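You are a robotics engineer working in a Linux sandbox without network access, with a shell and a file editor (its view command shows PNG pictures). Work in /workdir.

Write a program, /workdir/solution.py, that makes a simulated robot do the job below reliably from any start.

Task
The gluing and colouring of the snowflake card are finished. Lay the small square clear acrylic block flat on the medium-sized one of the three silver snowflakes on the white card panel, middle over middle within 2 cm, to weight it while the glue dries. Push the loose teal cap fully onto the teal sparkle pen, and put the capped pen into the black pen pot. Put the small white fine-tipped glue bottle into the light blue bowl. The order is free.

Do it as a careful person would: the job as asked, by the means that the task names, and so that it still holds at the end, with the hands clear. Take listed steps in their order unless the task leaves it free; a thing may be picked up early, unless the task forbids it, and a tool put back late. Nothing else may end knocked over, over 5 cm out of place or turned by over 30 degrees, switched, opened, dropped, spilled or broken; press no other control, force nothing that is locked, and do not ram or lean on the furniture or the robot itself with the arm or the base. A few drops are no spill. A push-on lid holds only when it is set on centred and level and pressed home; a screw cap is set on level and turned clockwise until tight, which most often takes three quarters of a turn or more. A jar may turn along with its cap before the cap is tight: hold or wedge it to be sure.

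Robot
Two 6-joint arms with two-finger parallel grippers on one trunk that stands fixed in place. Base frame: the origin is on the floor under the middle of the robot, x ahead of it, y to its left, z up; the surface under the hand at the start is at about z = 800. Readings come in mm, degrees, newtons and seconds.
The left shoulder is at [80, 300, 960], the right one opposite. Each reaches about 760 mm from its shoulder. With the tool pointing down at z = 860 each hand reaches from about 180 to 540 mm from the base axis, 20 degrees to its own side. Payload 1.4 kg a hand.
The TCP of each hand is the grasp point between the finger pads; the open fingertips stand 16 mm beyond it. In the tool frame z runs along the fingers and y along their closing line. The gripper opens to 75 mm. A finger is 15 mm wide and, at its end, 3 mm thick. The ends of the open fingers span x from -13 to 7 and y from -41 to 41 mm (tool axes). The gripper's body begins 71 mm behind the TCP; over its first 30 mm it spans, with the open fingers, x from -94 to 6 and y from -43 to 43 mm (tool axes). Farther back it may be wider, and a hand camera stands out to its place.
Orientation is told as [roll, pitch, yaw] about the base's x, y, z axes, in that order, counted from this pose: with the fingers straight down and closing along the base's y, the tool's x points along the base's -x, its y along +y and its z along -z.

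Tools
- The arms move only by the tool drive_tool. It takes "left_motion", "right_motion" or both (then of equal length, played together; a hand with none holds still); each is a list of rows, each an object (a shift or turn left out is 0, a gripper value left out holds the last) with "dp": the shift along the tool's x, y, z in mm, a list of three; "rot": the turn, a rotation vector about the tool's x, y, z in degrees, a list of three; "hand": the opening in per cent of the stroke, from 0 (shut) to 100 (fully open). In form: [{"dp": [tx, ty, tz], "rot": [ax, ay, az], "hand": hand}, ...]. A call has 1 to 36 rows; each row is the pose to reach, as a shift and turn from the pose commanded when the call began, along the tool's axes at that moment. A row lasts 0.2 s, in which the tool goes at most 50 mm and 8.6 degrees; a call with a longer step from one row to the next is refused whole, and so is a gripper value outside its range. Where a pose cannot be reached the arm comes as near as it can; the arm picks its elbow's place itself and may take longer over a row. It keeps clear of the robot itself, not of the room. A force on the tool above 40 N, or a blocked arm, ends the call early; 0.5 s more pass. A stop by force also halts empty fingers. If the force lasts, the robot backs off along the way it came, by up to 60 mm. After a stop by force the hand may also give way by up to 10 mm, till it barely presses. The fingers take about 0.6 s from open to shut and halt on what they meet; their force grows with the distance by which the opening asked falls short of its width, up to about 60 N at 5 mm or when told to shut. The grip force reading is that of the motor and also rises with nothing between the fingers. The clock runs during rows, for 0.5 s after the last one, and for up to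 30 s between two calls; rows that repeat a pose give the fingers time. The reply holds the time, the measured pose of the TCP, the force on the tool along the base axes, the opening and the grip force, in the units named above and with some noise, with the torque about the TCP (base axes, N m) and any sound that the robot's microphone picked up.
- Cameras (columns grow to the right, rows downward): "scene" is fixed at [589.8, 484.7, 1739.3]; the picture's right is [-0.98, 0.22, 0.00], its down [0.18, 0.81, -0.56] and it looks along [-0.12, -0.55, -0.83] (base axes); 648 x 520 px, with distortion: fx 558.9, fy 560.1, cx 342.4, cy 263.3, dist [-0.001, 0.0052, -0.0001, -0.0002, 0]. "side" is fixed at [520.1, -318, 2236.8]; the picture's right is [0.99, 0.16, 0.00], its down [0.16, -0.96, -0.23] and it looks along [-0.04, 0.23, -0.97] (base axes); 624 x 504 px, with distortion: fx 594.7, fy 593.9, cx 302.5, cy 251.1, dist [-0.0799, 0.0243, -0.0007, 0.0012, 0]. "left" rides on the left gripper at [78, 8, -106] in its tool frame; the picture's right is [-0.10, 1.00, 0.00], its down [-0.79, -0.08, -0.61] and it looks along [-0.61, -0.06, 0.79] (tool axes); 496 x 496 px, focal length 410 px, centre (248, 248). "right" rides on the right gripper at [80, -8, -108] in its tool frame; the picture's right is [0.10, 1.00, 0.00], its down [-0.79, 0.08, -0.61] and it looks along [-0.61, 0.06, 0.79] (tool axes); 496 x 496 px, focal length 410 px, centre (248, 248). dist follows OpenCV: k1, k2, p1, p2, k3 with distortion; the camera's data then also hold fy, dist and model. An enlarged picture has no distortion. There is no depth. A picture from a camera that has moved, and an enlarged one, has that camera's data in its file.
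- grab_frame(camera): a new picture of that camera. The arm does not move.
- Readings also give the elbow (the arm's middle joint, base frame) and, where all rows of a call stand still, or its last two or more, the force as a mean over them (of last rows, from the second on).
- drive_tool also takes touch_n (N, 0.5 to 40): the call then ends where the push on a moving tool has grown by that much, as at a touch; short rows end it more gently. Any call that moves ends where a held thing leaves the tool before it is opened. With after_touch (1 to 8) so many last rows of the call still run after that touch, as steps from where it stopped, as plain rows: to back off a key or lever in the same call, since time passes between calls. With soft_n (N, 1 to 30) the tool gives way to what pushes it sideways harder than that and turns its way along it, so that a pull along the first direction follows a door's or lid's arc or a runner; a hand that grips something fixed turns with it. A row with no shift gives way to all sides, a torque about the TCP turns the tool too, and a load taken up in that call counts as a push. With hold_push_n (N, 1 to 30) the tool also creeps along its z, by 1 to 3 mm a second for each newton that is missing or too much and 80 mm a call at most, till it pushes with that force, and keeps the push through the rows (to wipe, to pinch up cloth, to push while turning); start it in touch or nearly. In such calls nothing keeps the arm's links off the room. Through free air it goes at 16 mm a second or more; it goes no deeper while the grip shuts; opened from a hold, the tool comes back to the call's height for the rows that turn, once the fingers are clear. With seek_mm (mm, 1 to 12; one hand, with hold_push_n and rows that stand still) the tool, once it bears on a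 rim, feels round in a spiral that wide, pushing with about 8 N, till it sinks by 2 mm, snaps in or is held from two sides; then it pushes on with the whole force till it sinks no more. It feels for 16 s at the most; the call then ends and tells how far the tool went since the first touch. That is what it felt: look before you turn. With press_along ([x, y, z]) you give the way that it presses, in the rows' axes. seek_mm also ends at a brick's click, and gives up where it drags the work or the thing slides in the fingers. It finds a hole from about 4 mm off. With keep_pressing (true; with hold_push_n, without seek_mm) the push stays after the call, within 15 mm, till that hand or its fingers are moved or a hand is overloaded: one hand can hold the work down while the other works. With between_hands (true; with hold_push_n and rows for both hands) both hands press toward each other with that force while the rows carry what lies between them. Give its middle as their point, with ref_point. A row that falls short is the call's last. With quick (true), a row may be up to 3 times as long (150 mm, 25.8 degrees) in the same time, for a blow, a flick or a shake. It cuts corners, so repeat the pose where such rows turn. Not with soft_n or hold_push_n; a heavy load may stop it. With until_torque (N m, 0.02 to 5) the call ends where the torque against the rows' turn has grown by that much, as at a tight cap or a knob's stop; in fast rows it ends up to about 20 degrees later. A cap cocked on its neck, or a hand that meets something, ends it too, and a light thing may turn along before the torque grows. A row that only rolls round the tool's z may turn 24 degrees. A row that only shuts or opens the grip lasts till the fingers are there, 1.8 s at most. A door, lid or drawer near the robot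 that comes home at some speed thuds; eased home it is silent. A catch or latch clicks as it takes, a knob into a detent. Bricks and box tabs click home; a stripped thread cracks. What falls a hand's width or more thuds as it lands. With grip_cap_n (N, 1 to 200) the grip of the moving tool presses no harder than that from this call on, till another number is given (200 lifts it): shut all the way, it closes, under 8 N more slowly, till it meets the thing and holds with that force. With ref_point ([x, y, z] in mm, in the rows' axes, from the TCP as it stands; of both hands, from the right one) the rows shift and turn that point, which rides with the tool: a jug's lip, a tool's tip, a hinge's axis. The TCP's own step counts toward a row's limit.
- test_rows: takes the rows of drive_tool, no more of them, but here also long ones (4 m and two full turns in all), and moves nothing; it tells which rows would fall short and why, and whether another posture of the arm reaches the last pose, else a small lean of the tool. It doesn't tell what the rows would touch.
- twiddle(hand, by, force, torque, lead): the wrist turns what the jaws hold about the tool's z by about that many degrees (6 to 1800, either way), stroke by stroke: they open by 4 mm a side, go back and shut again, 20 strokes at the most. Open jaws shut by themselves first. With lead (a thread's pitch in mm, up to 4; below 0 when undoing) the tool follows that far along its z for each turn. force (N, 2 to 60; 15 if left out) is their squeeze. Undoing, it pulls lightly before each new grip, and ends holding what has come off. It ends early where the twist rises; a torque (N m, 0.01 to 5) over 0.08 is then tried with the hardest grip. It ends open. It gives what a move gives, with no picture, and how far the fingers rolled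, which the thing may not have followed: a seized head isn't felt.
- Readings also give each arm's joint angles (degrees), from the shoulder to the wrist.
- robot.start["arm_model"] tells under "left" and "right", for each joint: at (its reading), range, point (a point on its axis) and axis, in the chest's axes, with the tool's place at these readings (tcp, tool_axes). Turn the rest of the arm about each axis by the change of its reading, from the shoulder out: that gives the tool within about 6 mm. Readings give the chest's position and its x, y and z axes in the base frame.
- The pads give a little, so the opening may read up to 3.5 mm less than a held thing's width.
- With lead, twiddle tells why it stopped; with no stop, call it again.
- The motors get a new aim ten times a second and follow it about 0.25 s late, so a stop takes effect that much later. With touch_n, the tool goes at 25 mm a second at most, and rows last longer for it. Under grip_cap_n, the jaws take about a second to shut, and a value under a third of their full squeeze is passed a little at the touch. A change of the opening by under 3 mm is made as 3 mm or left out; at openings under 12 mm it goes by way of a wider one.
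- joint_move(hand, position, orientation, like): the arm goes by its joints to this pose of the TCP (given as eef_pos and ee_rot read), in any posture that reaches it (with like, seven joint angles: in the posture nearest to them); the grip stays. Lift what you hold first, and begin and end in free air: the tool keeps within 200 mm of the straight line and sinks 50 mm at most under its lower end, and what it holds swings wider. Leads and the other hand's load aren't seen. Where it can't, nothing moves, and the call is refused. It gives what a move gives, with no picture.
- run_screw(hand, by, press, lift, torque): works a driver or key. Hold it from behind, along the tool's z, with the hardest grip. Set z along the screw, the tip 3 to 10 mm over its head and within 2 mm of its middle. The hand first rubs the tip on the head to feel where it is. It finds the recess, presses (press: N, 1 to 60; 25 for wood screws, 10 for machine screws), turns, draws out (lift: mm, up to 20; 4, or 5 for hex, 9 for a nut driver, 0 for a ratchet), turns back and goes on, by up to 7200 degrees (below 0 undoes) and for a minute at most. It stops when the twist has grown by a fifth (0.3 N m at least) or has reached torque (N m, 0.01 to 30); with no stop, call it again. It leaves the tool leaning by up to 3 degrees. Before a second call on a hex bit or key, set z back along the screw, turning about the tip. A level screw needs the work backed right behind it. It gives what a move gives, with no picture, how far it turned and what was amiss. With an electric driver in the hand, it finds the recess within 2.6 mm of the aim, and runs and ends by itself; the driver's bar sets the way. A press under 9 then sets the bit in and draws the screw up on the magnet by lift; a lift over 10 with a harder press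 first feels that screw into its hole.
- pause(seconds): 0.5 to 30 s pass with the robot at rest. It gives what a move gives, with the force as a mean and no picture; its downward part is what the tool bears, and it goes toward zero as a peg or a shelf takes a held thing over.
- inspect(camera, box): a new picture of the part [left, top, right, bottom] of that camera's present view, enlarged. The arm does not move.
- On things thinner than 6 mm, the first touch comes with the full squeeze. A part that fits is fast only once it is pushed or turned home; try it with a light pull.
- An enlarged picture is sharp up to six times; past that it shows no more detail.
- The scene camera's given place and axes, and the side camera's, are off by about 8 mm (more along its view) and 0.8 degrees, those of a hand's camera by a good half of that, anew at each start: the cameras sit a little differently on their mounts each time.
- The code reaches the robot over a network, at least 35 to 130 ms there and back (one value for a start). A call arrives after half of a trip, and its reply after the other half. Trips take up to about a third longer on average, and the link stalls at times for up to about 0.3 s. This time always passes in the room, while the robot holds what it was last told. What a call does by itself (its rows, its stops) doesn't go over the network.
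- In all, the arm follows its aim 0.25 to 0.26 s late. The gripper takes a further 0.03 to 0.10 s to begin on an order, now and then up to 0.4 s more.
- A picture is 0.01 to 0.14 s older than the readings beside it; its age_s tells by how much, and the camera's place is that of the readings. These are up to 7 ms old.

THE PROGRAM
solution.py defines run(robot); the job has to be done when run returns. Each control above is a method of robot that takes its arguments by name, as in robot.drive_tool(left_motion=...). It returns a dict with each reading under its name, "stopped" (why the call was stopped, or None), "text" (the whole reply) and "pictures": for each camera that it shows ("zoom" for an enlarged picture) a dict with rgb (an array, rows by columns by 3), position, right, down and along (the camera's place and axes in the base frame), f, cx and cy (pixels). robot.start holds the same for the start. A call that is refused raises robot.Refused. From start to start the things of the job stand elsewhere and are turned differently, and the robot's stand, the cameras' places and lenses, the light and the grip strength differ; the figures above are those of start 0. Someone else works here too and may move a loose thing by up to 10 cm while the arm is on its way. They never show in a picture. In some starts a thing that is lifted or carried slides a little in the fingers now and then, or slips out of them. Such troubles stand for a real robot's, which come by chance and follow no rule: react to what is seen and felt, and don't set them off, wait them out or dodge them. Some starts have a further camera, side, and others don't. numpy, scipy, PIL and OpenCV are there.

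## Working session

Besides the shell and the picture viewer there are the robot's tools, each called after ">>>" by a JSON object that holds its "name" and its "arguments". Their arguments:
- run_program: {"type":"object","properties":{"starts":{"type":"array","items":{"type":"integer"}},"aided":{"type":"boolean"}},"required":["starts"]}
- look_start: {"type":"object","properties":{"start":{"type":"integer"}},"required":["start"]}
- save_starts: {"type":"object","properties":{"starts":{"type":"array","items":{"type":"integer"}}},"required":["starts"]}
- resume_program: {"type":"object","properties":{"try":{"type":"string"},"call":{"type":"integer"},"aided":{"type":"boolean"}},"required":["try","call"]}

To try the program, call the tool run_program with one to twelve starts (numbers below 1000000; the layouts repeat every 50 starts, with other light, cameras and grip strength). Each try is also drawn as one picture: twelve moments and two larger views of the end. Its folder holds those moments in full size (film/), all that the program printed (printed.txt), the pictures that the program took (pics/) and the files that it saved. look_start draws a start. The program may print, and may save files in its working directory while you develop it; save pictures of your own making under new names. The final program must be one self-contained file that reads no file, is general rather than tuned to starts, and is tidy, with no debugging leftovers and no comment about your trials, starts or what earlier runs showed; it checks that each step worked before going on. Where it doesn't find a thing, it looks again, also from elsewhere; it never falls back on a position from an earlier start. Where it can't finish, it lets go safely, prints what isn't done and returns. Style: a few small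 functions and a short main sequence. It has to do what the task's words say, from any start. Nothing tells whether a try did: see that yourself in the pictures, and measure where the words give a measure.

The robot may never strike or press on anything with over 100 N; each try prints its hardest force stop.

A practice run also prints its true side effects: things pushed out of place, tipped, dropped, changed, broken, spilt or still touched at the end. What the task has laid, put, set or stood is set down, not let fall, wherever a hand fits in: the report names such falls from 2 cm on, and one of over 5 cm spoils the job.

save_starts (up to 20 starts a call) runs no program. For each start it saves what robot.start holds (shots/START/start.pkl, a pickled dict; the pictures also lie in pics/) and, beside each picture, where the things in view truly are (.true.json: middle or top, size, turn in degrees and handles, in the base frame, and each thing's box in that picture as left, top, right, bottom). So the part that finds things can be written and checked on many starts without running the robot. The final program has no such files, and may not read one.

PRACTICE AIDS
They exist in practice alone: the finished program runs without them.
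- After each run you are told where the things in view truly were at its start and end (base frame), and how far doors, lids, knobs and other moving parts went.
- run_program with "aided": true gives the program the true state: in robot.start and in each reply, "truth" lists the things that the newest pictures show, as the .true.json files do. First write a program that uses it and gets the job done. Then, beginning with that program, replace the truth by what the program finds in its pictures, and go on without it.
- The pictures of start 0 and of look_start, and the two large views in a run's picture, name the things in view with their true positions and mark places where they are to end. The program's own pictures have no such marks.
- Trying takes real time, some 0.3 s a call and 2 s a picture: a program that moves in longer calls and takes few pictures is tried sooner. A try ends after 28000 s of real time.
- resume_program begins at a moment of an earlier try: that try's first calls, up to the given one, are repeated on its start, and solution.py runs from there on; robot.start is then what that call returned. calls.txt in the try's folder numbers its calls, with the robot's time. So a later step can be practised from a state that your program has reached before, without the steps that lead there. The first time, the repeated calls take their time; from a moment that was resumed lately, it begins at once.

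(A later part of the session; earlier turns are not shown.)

```bash
cd /workdir; cat dev/m_u.py; cat dev/m_g.py; wc -l src/*.py; cat src/25_things.py
```

```text
NAMES={'pen':'teal sparkle pen','capped pen':'teal sparkle pen','cap':'teal pen cap','pen pot':'pen pot','glue bottle':'fine-tip glue bottle','block':'small acrylic block','bowl':'blue sorting bowl'}
WATCH={};CARRIED=set();OFF={}
_PM=[];_MS=[];KEEP=[];LAST=[];BENCH=[]
def keep(tag,views,*more):
    def slim(v):
        p=dict(v.picture);p['rgb']=cv2.imencode('.png',p['rgb'])[1];return (p,v.pose,v.grey)
    with open('keep.pkl','ab') as f: pickle.dump((tag,[slim(v) for v in (views if isinstance(views,(list,tuple)) else [views])],dict(TRUTH),*more),f)
def watch(bench,r,tag):
    held={NAMES[a.held.shape.name]:a for a in bench.arms if a.held}
    if any(a.held and a.held.shape is CAPPED_PEN for a in bench.arms): held['teal pen cap']=None
    for t in r.get('truth') or []:
        n=t['name'];c=np.array(t['centre'],float)
        if n in held:
            a=held[n];WATCH.pop(n,None)
            if a:
                d=a.pose()[1].T@(c-a.holding()[0])
                if np.linalg.norm(d-OFF.get((n,a.name),0))>8: LOG(f"   ~held {n} {a.name} off in tool by",d,tag,bench.left.readings['time']);OFF[n,a.name]=d
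        elif n not in ('pen','pencil','glue nozzle') and bench.left.readings['time']>=0:
            if n in WATCH and np.linalg.norm(WATCH[n][0]-c)>3.5 and n not in CARRIED: LOG(f"   ~MOVED {n}",WATCH[n][0],'->',c,f"yaw {t['yaw']} tilt {t['tilt']} between {WATCH[n][1]:.0f}s and {bench.left.readings['time']:.0f}s")
            CARRIED.discard(n);WATCH[n]=c,bench.left.readings['time']
class Spy:
    def __init__(s,r): s._r=r;s.bench=None
    def __getattr__(s,n):
        f=getattr(s._r,n)
        if n not in ('grab_frame','inspect'): return f
        def g(**k):
            r=f(**k);note_truth(r)
            if s.bench: watch(s.bench,r,k['camera'])
            return r
        return g
def after(n,hook):
    G=globals();f=G[n]
    def g(*a,**k):
        r=f(*a,**k);hook(r,*a,**k);return r
    G[n]=g
def spy_on(robot,bench=None):
    G=globals();spy=Spy(robot);note_truth(robot.start)
    if bench:
        for x in bench.arms+bench.cameras: x.robot=spy
    bench=spy.bench=bench or Bench(spy);trace(bench);watch(bench,robot.start,'start');BENCH.append(bench)
    now=lambda: f"{bench.left.readings['time']:.0f}s"
    G['print']=lambda *a: LOG(now(),'PRINT',*a)
    for n in ('get_ready','put_glue_in_bowl','pass_pen','cap_pen','put_pen_in_pot','lay_block_on_flake','set_down'):
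        after(n,lambda r,*a,n=n: LOG('==',n,now(),*[solve_joints(x.side,x.read_pose())[0].round() for x in bench.arms]))
    def ready(r,b):
        report(bench,robot);LOG('  fixed',*[(c.name,c.error) for c in bench.cameras])
        pickle.dump(dict(errors=[a.errors for a in bench.arms],grey=[a.grey for a in bench.arms],cams=[(c.error,c.grey) for c in bench.cameras],flake=bench.flake,seen={k:(s.shape is STANDING_CAP,s.pose) for k,s in bench.seen.items()}),open('state.pkl','wb'))
    after('get_ready',ready)
    cf=G['confirm']
    def confirm(b,arm,before):
        try: r=cf(b,arm,before)
        except Trouble:
            keep('confirm!',LAST[-1],before.shape.name,before.pose)
            raise
        keep('confirm',LAST[-1],before.shape.name,before.pose)
        LOG('  confirm',r.shape.name,round(r.score,2),r.pose[0]-before.pose[0]);return r
    G['confirm']=confirm
    lg=G['let_go']
    def let_go(arm,*a,**k):
        CARRIED.add(NAMES[arm.held.shape.name])
        if arm.held.shape is CAPPED_PEN: CARRIED.add('teal pen cap')
        lg(arm,*a,**k)
    G['let_go']=let_go
    def looked(v,*a): LAST[:]=LAST[-2:]+[v]
    after('look',looked)
    def tri(r,views,pose,*shapes):
        d=difference(pose,r[0]);d[3]=0;shape=shapes[-1]
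        if shape.name=='cap': _MS.append('/'.join('%.2f'%x for x in r[1])+':%.0f'%np.linalg.norm(d[:3]))
        if shape is MOUTH: LOG('  mouth',np.round(r[1],2).tolist(),d[:3])
        if len(views)==1 and shape is MOUTH: keep('mouth',views,pose,bench.left.pose())
        if max(r[1])<0.25 or shape is CAPPED_PEN: keep('tri',views,shape.name,pose)
        if max(r[1])<0.25 or abs(d).max()>6 or shape is CAPPED_PEN: LOG(f'   hold {shape.name}',np.round(r[1],2).tolist(),d)
    after('triangulate',tri)
    sh=Arm.shift
    def shift(s,v,**k):
        if bench.left.held and bench.right.held:
            o,ax=cap_offset(bench),s.holding()[1][:,0];_CAP.append(f'{o@ax:.0f}/{np.linalg.norm(o-(o@ax)*ax):.1f}')
        sh(s,v,**k)
    Arm.shift=shift
    def pressed(r,b,forces):
        if _CAP: LOG('  creep',len(_CAP),*_CAP[-60:],'ang',np.degrees(b.right.holding()[1].T@b.left.holding()[1][:,0])[1:]);_CAP.clear()
        if _MS: LOG('  capfit',*_MS[-40:]);_MS.clear()
        if r: LOG('  push',forces[-1],[k for k in b.left.readings if not k.startswith(('left','right'))])
    after('press_together',pressed)
    def gl(r,b,c):
        sc=match(LAST[-1],BOTTLE,(at_height(b.pose[0], TABLE + 25), np.eye(3)),20,1.5,BOTTLE.turns)[0].score;LOG('CHECK glue',c.name,r,round(sc,2),'bowl',round(b.score,2))
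    after('glue_is_in',gl)
    after('put_glue_in_bowl',lambda r,b: [glue_is_in(b.find(BOWL),c) for c in b.cameras])
    after('get_ready',lambda r,b: [glue_is_in(b.seen['bowl'],c) for c in b.cameras])
    after('teal_over',lambda r,p,c: LOG('  teal',c.name,round(r)))
    after('check_block',lambda r,b,laid: LOG('CHECK block',round(b.seen['block'].score,2),'seen',b.seen['block'].pose[0]-b.flake,'true',np.subtract(TRUTH['small acrylic block']['centre'],TRUTH['medium silver snowflake']['centre']) if TRUTH else ''))
    after('refine',lambda r,v,g: g.shape is BLOCK and bench.flake is not None and np.linalg.norm(g.pose[0]-bench.flake)<25 and LOG('  blockfit',r.pose[0]-bench.flake,round(r.score,2)))
    after('find_flake',lambda r,v,near,half: half==135 and LOG('  flake',r[0]-near,round(r[1],3)))
    st=Arm.step;steps=[0];lp=G['lower_pen']
    def lower(*a):
        steps[0]=0
        try: lp(*a)
        finally: LOG('  potmiss',*_PM);_PM.clear()
    G['lower_pen']=lower
    def step(s,goal,speed=60):
        st(s,goal,speed)
        if s.held and s.held.shape is CAPPED_PEN and speed==40 and TRUTH and 'pen pot' in bench.seen and np.linalg.norm((s.holding()[0]-bench.seen['pen pot'].pose[0])[:2])<70:
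            steps[0]+=1;_PM.append('%.0f/%.0f'%(np.linalg.norm((s.pose()[0]-goal[0])[:2]),(s.pose()[0]-goal[0])[2]))
            if steps[0] in (4,12): POTLOG(bench,steps[0]+1)
    Arm.step=step
    return bench
_run,_Bench=run,Bench
def run(robot):
    try:
        bench=spy_on(robot);globals()['Bench']=lambda r: bench
        if 'tweak' in globals(): tweak(bench)
        _run(robot)
    except Exception: LOG('CRASH',traceback.format_exc()[-900:])
_hs=has_slid
def has_slid(arm):
    r=_hs(arm);now=LAST[-1];pixels = now.project(placed(arm.holding(), arm.held.shape.points())).astype(int).clip(3, 492)
    (left, top), (right, bottom) = pixels.min(axis=0), pixels.max(axis=0)
    fw,fn=(edge_field(np.log(view.picture["rgb"] + 8.0, dtype=np.float32)) for view in (arm.as_gripped,now));fw=fw[top:bottom, left:right]
    sc=cv2.matchTemplate(fn[top - 3:bottom + 3, left - 3:right + 3], fw, cv2.TM_CCORR).max()/(fw**2).sum()
    b=TRUTH.get('small acrylic block');keep('blockhold',[now,arm.as_gripped],arm.holding(),arm.pose(),arm.held.pose)
    LOG('CHECK slid',r,round(float(sc),2),b and (arm.pose()[1].T@(np.array(b['centre'])-arm.holding()[0]),b['tilt']));return r

def _run(robot):
    bench=Bench(robot);persist(bench,get_ready)
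    def once(bench):
        arm=holder(bench,BLOCK) or pick_up_block(bench)
        pose=block_on_flake(bench,arm,arm.held.pose)[1]
        arm.travel(shifted(pose,35*Z-20*level(bearing(pose[1][:,2]))),bench.posts())
        note_truth(arm.robot.grab_frame(camera='scene'));has_slid(arm);set_down(bench,arm)
    for k in range(8):
        BLOCK.squeeze=(200,30)[k%2];LOG('PRINT force',BLOCK.squeeze)
        try: once(bench)
        except Exception as t:
            LOG('PRINT trouble',t)
            with suppress(Exception): recover(bench)
NAMES={'pen':'teal sparkle pen','capped pen':'teal sparkle pen','cap':'teal pen cap','pen pot':'pen pot','glue bottle':'fine-tip glue bottle','block':'small acrylic block','bowl':'blue sorting bowl'}
WATCH={};CARRIED=set();OFF={}
_PM=[];_MS=[];KEEP=[];LAST=[];BENCH=[]
def keep(tag,views,*more):
    def slim(v):
        p=dict(v.picture);p['rgb']=cv2.imencode('.png',p['rgb'])[1];return (p,v.pose,v.grey)
    with open('keep.pkl','ab') as f: pickle.dump((tag,[slim(v) for v in (views if isinstance(views,(list,tuple)) else [views])],dict(TRUTH),*more),f)
def watch(bench,r,tag):
    held={NAMES[a.held.shape.name]:a for a in bench.arms if a.held}
    if any(a.held and a.held.shape is CAPPED_PEN for a in bench.arms): held['teal pen cap']=None
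    for t in r.get('truth') or []:
        n=t['name'];c=np.array(t['centre'],float)
        if n in held:
            a=held[n];WATCH.pop(n,None)
            if a:
                d=a.pose()[1].T@(c-a.holding()[0])
                if np.linalg.norm(d-OFF.get((n,a.name),0))>8: LOG(f"   ~held {n} {a.name} off in tool by",d,tag,bench.left.readings['time']);OFF[n,a.name]=d
        elif n not in ('pen','pencil','glue nozzle') and bench.left.readings['time']>=0:
            if n in WATCH and np.linalg.norm(WATCH[n][0]-c)>3.5 and n not in CARRIED: LOG(f"   ~MOVED {n}",WATCH[n][0],'->',c,f"yaw {t['yaw']} tilt {t['tilt']} between {WATCH[n][1]:.0f}s and {bench.left.readings['time']:.0f}s")
            CARRIED.discard(n);WATCH[n]=c,bench.left.readings['time']
class Spy:
    def __init__(s,r): s._r=r;s.bench=None
    def __getattr__(s,n):
        f=getattr(s._r,n)
        if n not in ('grab_frame','inspect'): return f
        def g(**k):
            r=f(**k);note_truth(r)
            if s.bench: watch(s.bench,r,k['camera'])
            return r
        return g
def after(n,hook):
    G=globals();f=G[n]
    def g(*a,**k):
        r=f(*a,**k);hook(r,*a,**k);return r
    G[n]=g
def spy_on(robot,bench=None):
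    G=globals();spy=Spy(robot);note_truth(robot.start)
    if bench:
        for x in bench.arms+bench.cameras: x.robot=spy
    bench=spy.bench=bench or Bench(spy);trace(bench);watch(bench,robot.start,'start');BENCH.append(bench)
    now=lambda: f"{bench.left.readings['time']:.0f}s"
    G['print']=lambda *a: LOG(now(),'PRINT',*a)
    for n in ('get_ready','put_glue_in_bowl','pass_pen','cap_pen','put_pen_in_pot','lay_block_on_flake','set_down'):
        after(n,lambda r,*a,n=n: LOG('==',n,now(),*[solve_joints(x.side,x.read_pose())[0].round() for x in bench.arms]))
    def ready(r,b):
        report(bench,robot);LOG('  fixed',*[(c.name,c.error) for c in bench.cameras])
        pickle.dump(dict(errors=[a.errors for a in bench.arms],grey=[a.grey for a in bench.arms],cams=[(c.error,c.grey) for c in bench.cameras],flake=bench.flake,seen={k:(s.shape is STANDING_CAP,s.pose) for k,s in bench.seen.items()}),open('state.pkl','wb'))
    after('get_ready',ready)
    cf=G['confirm']
    def confirm(b,arm,before):
        try: r=cf(b,arm,before)
        except Trouble:
            keep('confirm!',LAST[-1],before.shape.name,before.pose)
            raise
        keep('confirm',LAST[-1],before.shape.name,before.pose)
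        LOG('  confirm',r.shape.name,round(r.score,2),r.pose[0]-before.pose[0]);return r
    G['confirm']=confirm
    lg=G['let_go']
    def let_go(arm,*a,**k):
        CARRIED.add(NAMES[arm.held.shape.name])
        if arm.held.shape is CAPPED_PEN: CARRIED.add('teal pen cap')
        lg(arm,*a,**k)
    G['let_go']=let_go
    def looked(v,*a): LAST[:]=LAST[-2:]+[v]
    after('look',looked)
    def tri(r,views,pose,*shapes):
        d=difference(pose,r[0]);d[3]=0;shape=shapes[-1]
        if shape.name=='cap': _MS.append('/'.join('%.2f'%x for x in r[1])+':%.0f'%np.linalg.norm(d[:3]))
        if shape is MOUTH: LOG('  mouth',np.round(r[1],2).tolist(),d[:3])
        if len(views)==1 and shape is MOUTH: keep('mouth',views,pose,bench.left.pose())
        if max(r[1])<0.25 or shape is CAPPED_PEN: keep('tri',views,shape.name,pose)
        if max(r[1])<0.25 or abs(d).max()>6 or shape is CAPPED_PEN: LOG(f'   hold {shape.name}',np.round(r[1],2).tolist(),d)
    after('triangulate',tri)
    sh=Arm.shift
    def shift(s,v,**k):
        if bench.left.held and bench.right.held:
            o,ax=cap_offset(bench),s.holding()[1][:,0];_CAP.append(f'{o@ax:.0f}/{np.linalg.norm(o-(o@ax)*ax):.1f}')
        sh(s,v,**k)
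    Arm.shift=shift
    def pressed(r,b,forces):
        if _CAP: LOG('  creep',len(_CAP),*_CAP[-60:],'ang',np.degrees(b.right.holding()[1].T@b.left.holding()[1][:,0])[1:]);_CAP.clear()
        if _MS: LOG('  capfit',*_MS[-40:]);_MS.clear()
        if r: LOG('  push',forces[-1],[k for k in b.left.readings if not k.startswith(('left','right'))])
    after('press_together',pressed)
    def gl(r,b,c):
        sc=match(LAST[-1],BOTTLE,(at_height(b.pose[0], TABLE + 25), np.eye(3)),20,1.5,BOTTLE.turns)[0].score;LOG('CHECK glue',c.name,r,round(sc,2),'bowl',round(b.score,2))
    after('glue_is_in',gl)
    after('put_glue_in_bowl',lambda r,b: [glue_is_in(b.find(BOWL),c) for c in b.cameras])
    after('get_ready',lambda r,b: [glue_is_in(b.seen['bowl'],c) for c in b.cameras])
    after('teal_over',lambda r,p,c: LOG('  teal',c.name,round(r)))
    after('check_block',lambda r,b,laid: LOG('CHECK block',round(b.seen['block'].score,2),'seen',b.seen['block'].pose[0]-b.flake,'true',np.subtract(TRUTH['small acrylic block']['centre'],TRUTH['medium silver snowflake']['centre']) if TRUTH else ''))
    after('refine',lambda r,v,g: g.shape is BLOCK and bench.flake is not None and np.linalg.norm(g.pose[0]-bench.flake)<25 and LOG('  blockfit',r.pose[0]-bench.flake,round(r.score,2)))
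    after('find_flake',lambda r,v,near,half: half==135 and LOG('  flake',r[0]-near,round(r[1],3)))
    st=Arm.step;steps=[0];lp=G['lower_pen']
    def lower(*a):
        steps[0]=0
        try: lp(*a)
        finally: LOG('  potmiss',*_PM);_PM.clear()
    G['lower_pen']=lower
    def step(s,goal,speed=60):
        st(s,goal,speed)
        if s.held and s.held.shape is CAPPED_PEN and speed==40 and TRUTH and 'pen pot' in bench.seen and np.linalg.norm((s.holding()[0]-bench.seen['pen pot'].pose[0])[:2])<70:
            steps[0]+=1;_PM.append('%.0f/%.0f'%(np.linalg.norm((s.pose()[0]-goal[0])[:2]),(s.pose()[0]-goal[0])[2]))
            if steps[0] in (4,12): POTLOG(bench,steps[0]+1)
    Arm.step=step
    return bench
_run,_Bench=run,Bench
def run(robot):
    try:
        bench=spy_on(robot);globals()['Bench']=lambda r: bench
        if 'tweak' in globals(): tweak(bench)
        _run(robot)
    except Exception: LOG('CRASH',traceback.format_exc()[-900:])
_hs=has_slid
def has_slid(arm):
    r=_hs(arm);now=LAST[-1];pixels = now.project(placed(arm.holding(), arm.held.shape.points())).astype(int).clip(3, 492)
    (left, top), (right, bottom) = pixels.min(axis=0), pixels.max(axis=0)
    fw,fn=(edge_field(np.log(view.picture["rgb"] + 8.0, dtype=np.float32)) for view in (arm.as_gripped,now));fw=fw[top:bottom, left:right]
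    sc=cv2.matchTemplate(fn[top - 3:bottom + 3, left - 3:right + 3], fw, cv2.TM_CCORR).max()/(fw**2).sum()
    b=TRUTH.get('small acrylic block');keep('blockhold',[now,arm.as_gripped],arm.holding(),arm.pose(),arm.held.pose)
    LOG('CHECK slid',r,round(float(sc),2),b and (arm.pose()[1].T@(np.array(b['centre'])-arm.holding()[0]),b['tilt']));return r
   27 src/00_head.py
  110 src/10_geometry.py
  159 src/20_pictures.py
  226 src/25_things.py
  259 src/30_arm.py
   75 src/40_calib.py
  155 src/50_bench.py
  293 src/60_handling.py
  302 src/70_pen.py
   43 src/80_main.py
 1649 total
# ---------------------------------------------------------------- the things and how they look

def ramp(value, low, high):
    return np.clip((value - low) / (high - low), 0, 1)


def vivid(colour):
    return ramp(teal(colour), 0.12, 0.32) * ramp(abs(colour[..., 2] - colour[..., 1] + 0.06), 0.28, 0.14)


def vivid_end(colour):
    """The pen's nib or cap is tested apart from its barrel, which looks the same both ways round."""
    return 0.35 + 0.65 * vivid(colour)


def shade(colour):
    """How much darker than most of its surroundings a colour is."""
    light = colour.mean(axis=2)
    return np.percentile(light, 70) - light


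def dull(colour):
    return 1 - vivid(colour)


def black(colour):
    return ramp(shade(colour), 0.15, 0.7) * dull(colour)


def red(colour):
    return ramp(-teal(colour), 0.4, 0.8)


def white(colour):
    neutral = ramp(abs(colour[..., 0] - colour[..., 2] - 0.02), 0.26, 0.1) * ramp(teal(colour), 0.15, 0.05)
    return neutral * ramp(colour.mean(axis=2), -0.9, -0.6)


def pale_blue(colour):
    return ramp(abs(teal(colour) - 0.19), 0.18, 0.06)


def clear(colour):
    return ramp(teal(colour), 0.2, 0.1) * ramp(colour.mean(axis=2), -1.2, -0.9)


def any_colour(colour):
    return np.ones(colour.shape[:2])


def rod(*rings):
    """Points of a round body along x, from (x, radius) pairs."""
    return np.array([x * X + np.roll(radius * level(a), 1) for x, radius in rings for a in range(0, 360, 15)])


def post(*rings):
    """The same, along z."""
    return np.roll(rod(*rings), -1, axis=1)


def slab(half, *heights):
    return np.array(list(product((-half, half), (-half, half), heights)), float)


@dataclass(eq=False)
class Shape:
    """Convex parts, each with a test of its colour, round an origin so high over the table."""
    name: str
    height: float
    parts: list
    turns: range  # the headings in which it looks different
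    enough: float  # the score from which it counts as seen
    squeeze: float = 30  # newtons

    def points(self):
        return np.vstack([points for points, _ in self.parts])

    def width(self):
        return np.ptp(self.points()[:, 1])


PEN_BUTT, PEN_SHOULDER, PEN_TIP, CAP_HALF, PEN_WIDTH = -70.0, 36.5, 70.0, 20.0, 11.0
BARREL = [(rod((PEN_BUTT, 5.3), (-54, 5.5)), black), (rod((-54, 5.5), (20.5, 5.5)), vivid),
          (rod((20.5, 5.5), (35.5, 5.5)), black)]
NIB = [(rod((35.5, 5.5), (PEN_SHOULDER, 5.5)), vivid), (rod((PEN_SHOULDER, 3.3), (53, 3.1), (PEN_TIP, 0.2)), vivid_end)]
SLEEVE = rod((-CAP_HALF, 4.5), (1.5 - CAP_HALF, 5.3), (CAP_HALF, 5.3))  # its mouth is toward +x
PEN = Shape("pen", 5.5, BARREL + NIB, range(0, 360, 5), 0.3)
PEN_POINT = Shape("pen", 5.5, [(rod((-5, 5.5), (20.5, 5.5)), vivid), BARREL[2], *NIB], PEN.turns, 0.15)
CAPPED_PEN = Shape("pen", 5.5, BARREL + [((PEN_SHOULDER + CAP_HALF) * X - SLEEVE, vivid_end)], range(0, 360, 5), 0.3)
CAP = Shape("cap", 5.3, [(SLEEVE, vivid), (rod((CAP_HALF, 3.7)), any_colour)], range(0, 360, 12), 0.3, 35)
MOUTH = Shape("cap", 5.3, [(rod((CAP_HALF - 0.1, 5.3)), vivid), CAP.parts[1]], range(1), 0.2)
STANDING_CAP = Shape("cap", CAP_HALF, [(SLEEVE @ turn(Y * 90).T, vivid)], range(1), 0.3, 35)
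BOTTLE = Shape("glue bottle", 12, [(rod((-27, 12), (20, 12), (27, 7)), white), (rod((27, 9), (41, 9)), white),
                                   (rod((41, 3.5), (60, 0.8)), any_colour)], range(0, 360, 10), 0.2, 12)
ON_EDGE = slab(23.6, -5, 5) @ turn(Y * 90)
BLOCK = Shape("block", 5, [(slab(23.6, -5, 5), clear), (slab(23.6, 5), clear)], range(0, 90, 6), 0.2)
STANDING_BLOCK = Shape("block", 23.6, [(ON_EDGE, clear), (ON_EDGE[ON_EDGE[:, 2] > 0], clear)], range(0, 180, 6), 0.2)
BOWL = Shape("bowl", 41, [(post((-41, 24), (-30, 39), (-16, 49), (0, 53)), any_colour),
                          (post((0, 53)), pale_blue)], range(1), 0.2)
POT = Shape("pen pot", 98, [(post((-98, 40), (0, 40)), black), (post((-98, 40), (-93, 40)), black),
                            (post((0, 40)), any_colour)], range(1), 0.1)
MARKER = Shape("marker", 138, [(post((-6, 9), (0, 9)), red), (post((0, 9)), red)], range(1), 0.04)
POSTURES = {CAP.name: (STANDING_CAP, CAP), BLOCK.name: (BLOCK, STANDING_BLOCK)}


@dataclass(eq=False)
class Sighting:
    shape: Shape
    pose: tuple
    score: float = 0.0

    def posts(self):
        """Upright cylinders (x, y, radius, top) that cover it."""
        if self.shape is POT:
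            return np.array([[*self.pose[0][:2], 48, TABLE + 178]])
        points = self.shape.points()
        radius, top = points[:, 1].max(), self.pose[0][2] + points[:, 2].max()
        if self.shape is BLOCK:
            middles, radius = slab(16, 0) * [1, 1, 0], 10
            middles = np.vstack([middles, middles * X, middles * Y])
        else:
            middles = np.linspace(points[:, 0].min() + radius, points[:, 0].max() - radius, 12)[:, None] * X
        return np.array([[x, y, radius, top] for x, y, _ in placed(self.pose, middles)])


def edge_field(image):
    """Each pixel's edge direction, as the cosine and sine of twice its angle, faded where it is weak."""
    dx, dy = (ndimage.gaussian_filter(image, (1.1, 1.1, 0), order=order) for order in ((0, 1, 0), (1, 0, 0)))
    field = np.dstack([(dx * dx - dy * dy).sum(axis=2), (2 * dx * dy).sum(axis=2)])
    return field / ((dx * dx + dy * dy).sum(axis=2, keepdims=True) + 0.035**2)


def silhouettes(shape, pose, eye, plane):
    """The parts' outlines, as cast from the eye on the plane through the pose, the farthest first."""
    outlines = []
    for points, test in shape.parts:
        rays = placed(pose, points) - eye
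        cast = eye + rays * ((pose[0] - eye) @ plane[2] / (rays @ plane[2]))[:, None] - pose[0]
        outlines.append((np.linalg.norm(rays.mean(axis=0)), cast @ plane[:2].T, test))
    return [outline[1:] for outline in sorted(outlines, key=lambda outline: -outline[0])]


def drawn(outlines, reach, step):
    """A picture of the outlines with one channel for each."""
    labels = np.zeros(2 * (2 * reach[::-1] + 1), np.uint8)
    for label, (points, _) in enumerate(outlines, 1):
        corners = np.rint(16 * (2 * (points / step + reach) + 0.5)).astype(np.int32)
        cv2.fillConvexPoly(labels, cv2.convexHull(corners), label, shift=4)
    return np.dstack([cv2.resize(np.float32(labels == label), None, fx=0.5, fy=0.5, interpolation=cv2.INTER_AREA)
                      for label in range(1, len(outlines) + 1)])


def match(view, shape, guess, half, step, turns, normal=Z, count=1):
    """The best fits of a shape's edges and colours, shifted from the guess within a plane and turned in it."""
    across = unit(np.cross(normal, guess[1][:, 0]))
    plane = np.array([np.cross(across, normal), across, normal])
    options = [turn(normal * angle) @ guess[1] for angle in turns]
    outlines = [silhouettes(shape, (guess[0], axes), view.pose[0], plane) for axes in options]
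    reach = np.max([abs(points).max(axis=0) for parts in outlines for points, _ in parts], axis=0)
    reach = (np.minimum(reach, 400) / step).astype(int) + 5
    places = patch(guess[0], half, step, *plane[:2])
    colour, seen = view.sample(patch(guess[0], (reach + np.array(places.shape[1::-1]) // 2) * step, step, *plane[:2]))
    edges = edge_field(colour) * seen[..., None]
    likeness = {test: np.float32(np.where(seen, test(colour), 0.9)) for _, test in shape.parts}
    scores, drawn_edges = [], []
    for parts in outlines:
        drawing = drawn(parts, reach, step)
        lines = edge_field(0.3 * drawing)
        score = cv2.matchTemplate(edges, lines / np.linalg.norm(lines, axis=2).sum(), cv2.TM_CCORR)
        for test, image in likeness.items():
            area = drawing[..., [test is own for _, own in parts]].sum(axis=2)
            if area.sum() > 1:
                score *= cv2.matchTemplate(image, area / area.sum(), cv2.TM_CCORR)
        scores.append(score)
        drawn_edges.append(lines)
    best, which, found = np.max(scores, axis=0), np.argmax(scores, axis=0), []
    for _ in range(count):
        at = peak(best)
        whole = evenness(edges[at[0]:, at[1]:], drawn_edges[which[at]])
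        found.append(Sighting(shape, (places[at], options[which[at]]), best[at] * whole))
        best[np.linalg.norm(places - places[at], axis=2) < 30] = 0
    return found


def evenness(edges, lines):
    """Near 1 if all four quarters of the drawn lines are seen alike, near 0 if one is missing."""
    weight = np.linalg.norm(lines, axis=2)
    agreement = (edges[:len(lines), :lines.shape[1]] * lines).sum(axis=2)
    (row, column), (rows, columns) = ndimage.center_of_mass(weight), np.indices(weight.shape)
    quarter = (2 * (rows > row) + (columns > column)).ravel()
    shares = np.bincount(quarter, agreement.ravel()) / (np.bincount(quarter, weight.ravel()) + 1e-3)
    return np.sqrt(np.clip(shares.min() / max(shares.mean(), 1e-3), 0.05, 1))


def on_table(shape, point, heading=0.0):
    return at_height(point, TABLE + shape.height), turn(Z * heading)


def refine(view, sighting):
    turns = np.arange(-7, 8) if len(sighting.shape.turns) > 1 else [0]
    closer = match(view, sighting.shape, sighting.pose, 14, 1.0, turns)[0]
    final = match(view, closer.shape, closer.pose, 3, 0.5, np.multiply(turns, 0.25))[0]
    return Sighting(closer.shape, final.pose, closer.score)


def in_the_air(shape):
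    """The shape with tests of its colours that hold against any background."""
    tests = {black: dull, vivid_end: vivid}
    return replace(shape, parts=[(points, tests.get(test, test)) for points, test in shape.parts])


def triangulate(views, pose, *shapes):
    """The pose of a pen or cap in the air, fitted in turn to the views that show it well, and their scores.

    There is one shape for all the views or one for each.
    """
    for half, step, angle in ((14, 0.7, 2.5), (7, 0.45, 1.0), (7, 0.35, 0.3)):
        scores = []
        for view, shape in zip(views, cycle(shapes)):
            turns = angle * np.arange(-4, 5) if len(shape.turns) > 1 else [0]
            found = match(view, in_the_air(shape), pose, half, step, turns, unit(view.pose[0] - pose[0]))[0]
            pose = found.pose if found.score > 0.22 else pose
            scores.append(found.score)
    return pose, scores
```

```bash
cd /workdir; dev/build.sh; tail -5 runs/063_start115/log.txt | cut -c1-200; cat src/00_head.py src/10_geometry.py src/20_pictures.py
```

```text
570s inspect scene block@[806.7 160.2 809. ]/-0:0.20 ->  cpu0.1
570s inspect side block@[472.  -35.6 805. ]/10:0.48 -> block@[472.4 -35.  805. ]/10:0.51 cpu0.1
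570s inspect side block@[728.2 164.7 809. ]/-0:0.33 -> block@[729.2 165.2 809. ]/-0:0.31 cpu0.1
570s inspect side block@[804.2 164.7 809. ]/-0:0.31 -> block@[804.7 164.7 809. ]/-0:0.22 cpu0.1
== set_down 570s [-18. -34. 108.  61.  77. -13.] [-17. -36. 109.  60.  80. -13.]
"""Weight the snowflake with the block, cap the teal pen and pot it, put the glue in the bowl.

Lengths are in mm and angles in degrees, in the base frame. A pose is (position, tool axes).
"""
from contextlib import suppress
from dataclasses import dataclass, replace
from functools import lru_cache
from itertools import cycle, islice, product

import cv2
import numpy as np
from scipy import ndimage, signal
from scipy.optimize import least_squares
from scipy.spatial.distance import cdist
from scipy.spatial.transform import Rotation

X, Y, Z = np.eye(3)
TABLE, MAT, CARD = 800.0, 803.0, 804.0
GRID_PITCH = 25.4
MAT_MIDDLE, MAT_HALF = np.array([47.0, -14.0, 0.0]), np.array([159.0, 216.0])  # from the snowflake
TABLE_EDGE = 424.0  # before the mat's middle


class Trouble(Exception):
    """A step did not work out."""


# ---------------------------------------------------------------- geometry

SIDES = {"left": 1, "right": -1}
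TOOL_DOWN = np.diag([-1.0, 1.0, -1.0])
LINKS = np.array([264.0, 252.24, 74.0])
FOREARM_BEND = 13.76
WRIST_TO_TCP = np.array([44.0, 0.0, 166.3])
JOINT_MIN = np.array([-148, -88, 2, -88, 2, -118])
JOINT_MAX = np.array([173, 118, 175, 88, 178, 118])
JOINT_STIFFNESS = np.array([80, 80, 80, 10, 10, 10])  # N m per radian


def unit(v):
    return v / np.linalg.norm(v)


def turn(vector):
    return cv2.Rodrigues(np.radians(vector, dtype=float))[0]


def turn_vector(matrix):
    return Rotation.from_matrix(matrix).as_rotvec(degrees=True)


def level(heading):
    return np.array([np.cos(np.radians(heading)), np.sin(np.radians(heading)), 0.0])


def bearing(v):
    return np.degrees(np.arctan2(v[1], v[0]))


def attitude(heading, pitch, roll=0.0):
    """Tool axes with the fingers pointing along heading, pitch degrees below level."""
    return turn(Z * heading) @ turn(Y * (pitch - 90)) @ turn(Z * roll) @ TOOL_DOWN


def compose(a, b):
    return a[0] + a[1] @ b[0], a[1] @ b[1]


def inverse(pose):
    return -pose[1].T @ pose[0], pose[1].T


def nudge(pose, step):
    """The pose after a shift and turn (six numbers) along its own axes."""
    return compose(pose, (step[:3], turn(step[3:])))


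def difference(a, b):
    """The step that nudges pose a onto pose b."""
    shift, axes = compose(inverse(a), b)
    return np.r_[shift, turn_vector(axes)]


def shifted(pose, shift):
    return pose[0] + shift, pose[1]


def placed(pose, points):
    return points @ pose[1].T + pose[0]


def turn_onto(a, b):
    """The shortest turn that takes direction a to direction b."""
    return Rotation.align_vectors([b], [a])[0].as_matrix()


def link_angles(q):
    return np.radians([q[1], q[1] + q[2] - FOREARM_BEND, q[1] + q[2] + q[3]])


def arm_points(side, q):
    """Elbow, wrist pitch joint and wrist yaw joint."""
    angles = link_angles(q)
    out, up = 20 + np.cumsum(LINKS * np.sin(angles)), np.cumsum(LINKS * np.cos(angles))
    return [60, 300 * side, 960] + np.outer(out, level(-side * q[0])) + np.outer(up, Z)


def forward(side, q):
    wrist = turn(Y * (q[1] + q[2] + q[3] - 180)) @ turn(X * side * (q[4] - 90)) @ turn(Z * side * q[5])
    axes = turn(Z * -side * q[0]) @ wrist @ TOOL_DOWN
    return arm_points(side, q)[2] + axes @ WRIST_TO_TCP, axes


def solve_joints(side, pose):
    """Joint angles for a pose, and the room (mm or degrees) left to the nearest limit."""
    wrist = pose[0] - pose[1] @ WRIST_TO_TCP - [60, 300 * side, 960]
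    swing = bearing(wrist)
    local = turn(Z * -swing) @ pose[1] @ TOOL_DOWN
    pitch, yaw, roll = bearing(local[::-2, 2]), -np.degrees(np.arcsin(local[1, 2])), bearing(local[1, 1::-1])
    out = np.hypot(*wrist[:2]) - 20 + LINKS[2] * np.sin(np.radians(pitch))
    up = wrist[2] + LINKS[2] * np.cos(np.radians(pitch))
    a, b, span = LINKS[0], LINKS[1], np.hypot(out, up)
    bend = np.arccos(np.clip((span**2 - a**2 - b**2) / (2 * a * b), -1, 1))
    shoulder = np.degrees(np.arctan2(out, up) - np.arctan2(b * np.sin(bend), a + b * np.cos(bend)))
    elbow = np.degrees(bend) + FOREARM_BEND
    q = np.array([-side * swing, shoulder, elbow, pitch + 180 - shoulder - elbow,
                  90 + side * yaw, side * roll])
    return q, min(a + b - span, *(q - JOINT_MIN), *(JOINT_MAX - q))


def yielding(side, pose, force):
    """How far, in degrees, each soft joint gives under a force at the TCP."""
    q = solve_joints(side, pose)[0]
    levers = np.array([forward(side, q + step)[0] - forward(side, q - step)[0] for step in 0.5 * np.eye(6)])
    return np.degrees(np.degrees(levers) / 1000 @ force / JOINT_STIFFNESS)


# ---------------------------------------------------------------- pictures

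def camera_pose(picture):
    axes = np.array([picture["right"], picture["down"], picture["along"]], float)
    return np.array(picture["position"], float), Rotation.from_matrix(axes.T).as_matrix()


@dataclass
class View:
    """A picture with its camera's corrected pose and its colour for the grey of the mat."""
    picture: dict
    pose: tuple
    grey: np.ndarray

    def nudged(self, step):
        return View(self.picture, nudge(self.pose, step), self.grey)

    def past_fingers(self):
        """The part of a hand camera's view that the fingers leave free."""
        return View({**self.picture, "rgb": self.picture["rgb"][:200]}, self.pose, self.grey)

    def project(self, points):
        local = (points - self.pose[0]) @ self.pose[1]
        depth = np.maximum(local[..., 2], 1.0)
        x, y, p = local[..., 0] / depth, local[..., 1] / depth, self.picture
        k1, k2, p1, p2, k3 = p.get("dist", np.zeros(5))
        r2 = x * x + y * y
        gain = 1 + r2 * (k1 + r2 * (k2 + r2 * k3))
        u = x * gain + 2 * p1 * x * y + p2 * (r2 + 2 * x * x)
        v = y * gain + 2 * p2 * x * y + p1 * (r2 + 2 * y * y)
        return np.stack([p["cx"] + p["f"] * u, p["cy"] + p.get("fy", p["f"]) * v], axis=-1)

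    def sample(self, points):
        """Log colours, relative to the mat, at a grid of points, and which of them are in view."""
        rgb = self.picture["rgb"]
        pixels = (self.project(points) - 0.5).astype(np.float32)
        seen = ((pixels > 0) & (pixels < np.array(rgb.shape[1::-1]) - 1)).all(axis=-1)
        colour = cv2.remap(np.ascontiguousarray(rgb), pixels[..., 0], pixels[..., 1],
                           cv2.INTER_LINEAR, borderMode=cv2.BORDER_REPLICATE)
        return np.log((colour + 8.0) / (self.grey + 8.0)).astype(np.float32), seen


@dataclass
class Change(View):
    """A view that leaves out whatever an earlier one from the same place shows alike."""
    earlier: View

    def sample(self, points):
        colour, seen = super().sample(points)
        change = ndimage.gaussian_filter(abs(colour - self.earlier.sample(points)[0]).mean(axis=2), 1.5)
        return colour, seen & ndimage.binary_dilation(change > 0.05, iterations=2)


def patch(middle, half, step, along=X, across=Y):
    """A grid of points in a plane: columns run along the first direction, rows along the second."""
    u, v = (np.arange(-round(h / step), round(h / step) + 1) * step for h in np.broadcast_to(half, 2))
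    return middle + u[None, :, None] * along + v[:, None, None] * across


def at_height(point, z):
    return np.array([point[0], point[1], z], float)


def teal(colour):
    return colour[..., 1] - colour[..., 0]


def peak(score):
    return np.unravel_index(np.argmax(score), score.shape)


def averaged(image, kernel):
    return signal.fftconvolve(image, kernel / abs(kernel).sum(), "same")


def find_flake(view, near, half):
    """The medium silver snowflake: untinted spokes all round, out to 25 mm, then bare card."""
    points = patch(at_height(near, CARD), half, 1.0)
    colour, seen = view.sample(points)
    light = np.clip(160 + 50 * colour.mean(axis=2), 0, 255)
    ink = np.clip((light - cv2.medianBlur(light.astype(np.uint8), 41)) / 50, -0.2, 0.2) * seen
    y, x = np.mgrid[-31:32, -31:32]
    radius = np.hypot(x, y)
    disc, ring = (radius > 9) & (radius < 25), (radius > 27) & (radius < 31)
    star = disc * np.exp(12j * np.arctan2(y, x))
    spokes = np.maximum(abs(averaged(ink, star)), abs(averaged(abs(ink), star)))
    inside, beyond = averaged(abs(ink), disc) + 0.01, averaged(abs(ink), ring)
    tint = averaged(teal(colour), disc) - averaged(teal(colour), ring)
    score = spokes / np.sqrt(inside) * np.clip(1.3 - beyond / inside, 0, 1) * np.clip(1.5 - 30 * tint, 0, 1)
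    return points[peak(score)], score.max()


def grid_crossings(view, near):
    """Where the heavy lines of the mat's inch grid seem to cross."""
    points = patch(at_height(near, MAT), 200, 0.5)
    colour, seen = view.sample(points)
    light = colour.mean(axis=2)
    ridges = [ndimage.gaussian_filter(light, sigma, order=order)
              for sigma, order in (((2.0, 9), (2, 0)), ((9, 2.0), (0, 2)))]
    score = np.minimum(*ridges) * ndimage.minimum_filter(seen, 25)
    return points[(score == ndimage.maximum_filter(score, 61)) & (score > 0.001)]


def fit_lattice(points):
    """The mapping from the points to grid cells that most of them agree with, and those points."""
    best = None, np.zeros(len(points), bool)
    seeds = points[np.argsort(np.linalg.norm(points - np.median(points, axis=0), axis=1))[:20]]
    for seed, pitch in product(seeds, GRID_PITCH * np.array([0.8, 0.9, 1, 1.12, 1.25, 1.4])):
        mapping = np.vstack([np.c_[np.eye(2), -seed] / pitch, Z])
        for reach, slack in ((1.8, 0.2), (2.8, 0.15), (4, 0.1), (6, 0.08), (16, 0.06), (16, 0.04)):
            cells = cv2.perspectiveTransform(points[None], mapping)[0]
            good = (abs(cells - cells.round()).max(axis=1) < slack) & (np.linalg.norm(cells, axis=1) < reach)
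            if good.sum() < 6 or min(np.ptp(cells[good].round(), axis=0)) < 1:
                break
            if reach < 4:
                known = np.c_[points[good], np.ones(good.sum())]
                mapping[:2] = np.linalg.lstsq(known, cells[good].round(), rcond=None)[0].T
            else:
                mapping = cv2.findHomography(points[good], cells[good].round())[0]
            if mapping is None:
                break
        else:
            best = max(best, (mapping, good), key=lambda fit: fit[1].sum())
    return best


def pose_over_mat(view, near):
    """The camera's pose in the axes of the mat's grid, counted from the snowflake, or None."""
    crossings = grid_crossings(view, near)
    mapping, good = fit_lattice(crossings[:, :2]) if len(crossings) else (None, [])
    if sum(good) < 20:
        return None
    cells = cv2.perspectiveTransform(np.vstack([near, crossings[good]])[None, :, :2], mapping)[0]
    marks = at_height(near, MAT) + np.c_[(cells[1:].round() - cells[0]) * GRID_PITCH, np.zeros(sum(good))]
    pixels = view.project(crossings[good])
    fit = least_squares(lambda step: (view.nudged(step).project(marks) - pixels).ravel(),
                        np.zeros(6), loss="soft_l1", f_scale=0.5)
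    flake, score = find_flake(view.nudged(fit.x), near, 110)
    return shifted(nudge(view.pose, fit.x), -flake) if score > 0.06 else None


def mat_colour(view, flake):
    colour, seen = view.sample(patch(at_height(flake, MAT), 90, 3.0))
    return np.exp(np.median(colour[seen], axis=0)) * (view.grey + 8) - 8


def fingertip_pixels(pictures):
    """The tips of the open fingers, which alone stay dark in all of a hand camera's pictures."""
    light = np.max([p["rgb"] for p in pictures], axis=(0, 3)).astype(np.float32)
    tips = []
    for left in (90, 290):
        window = cv2.GaussianBlur(light, (0, 0), 0.8)[160:320, left:left + 120]
        limit = (np.percentile(window[-30:], 15) + np.median(window[:25])) / 2
        labels = ndimage.label(window < limit)[0]
        rows, columns = np.nonzero(labels == np.argmax(np.bincount(labels[-1])[1:]) + 1)
        tips.append([left + columns[rows <= rows.min() + 3].mean() + 0.5, 160 + rows.min()])
    return np.array(tips)
```

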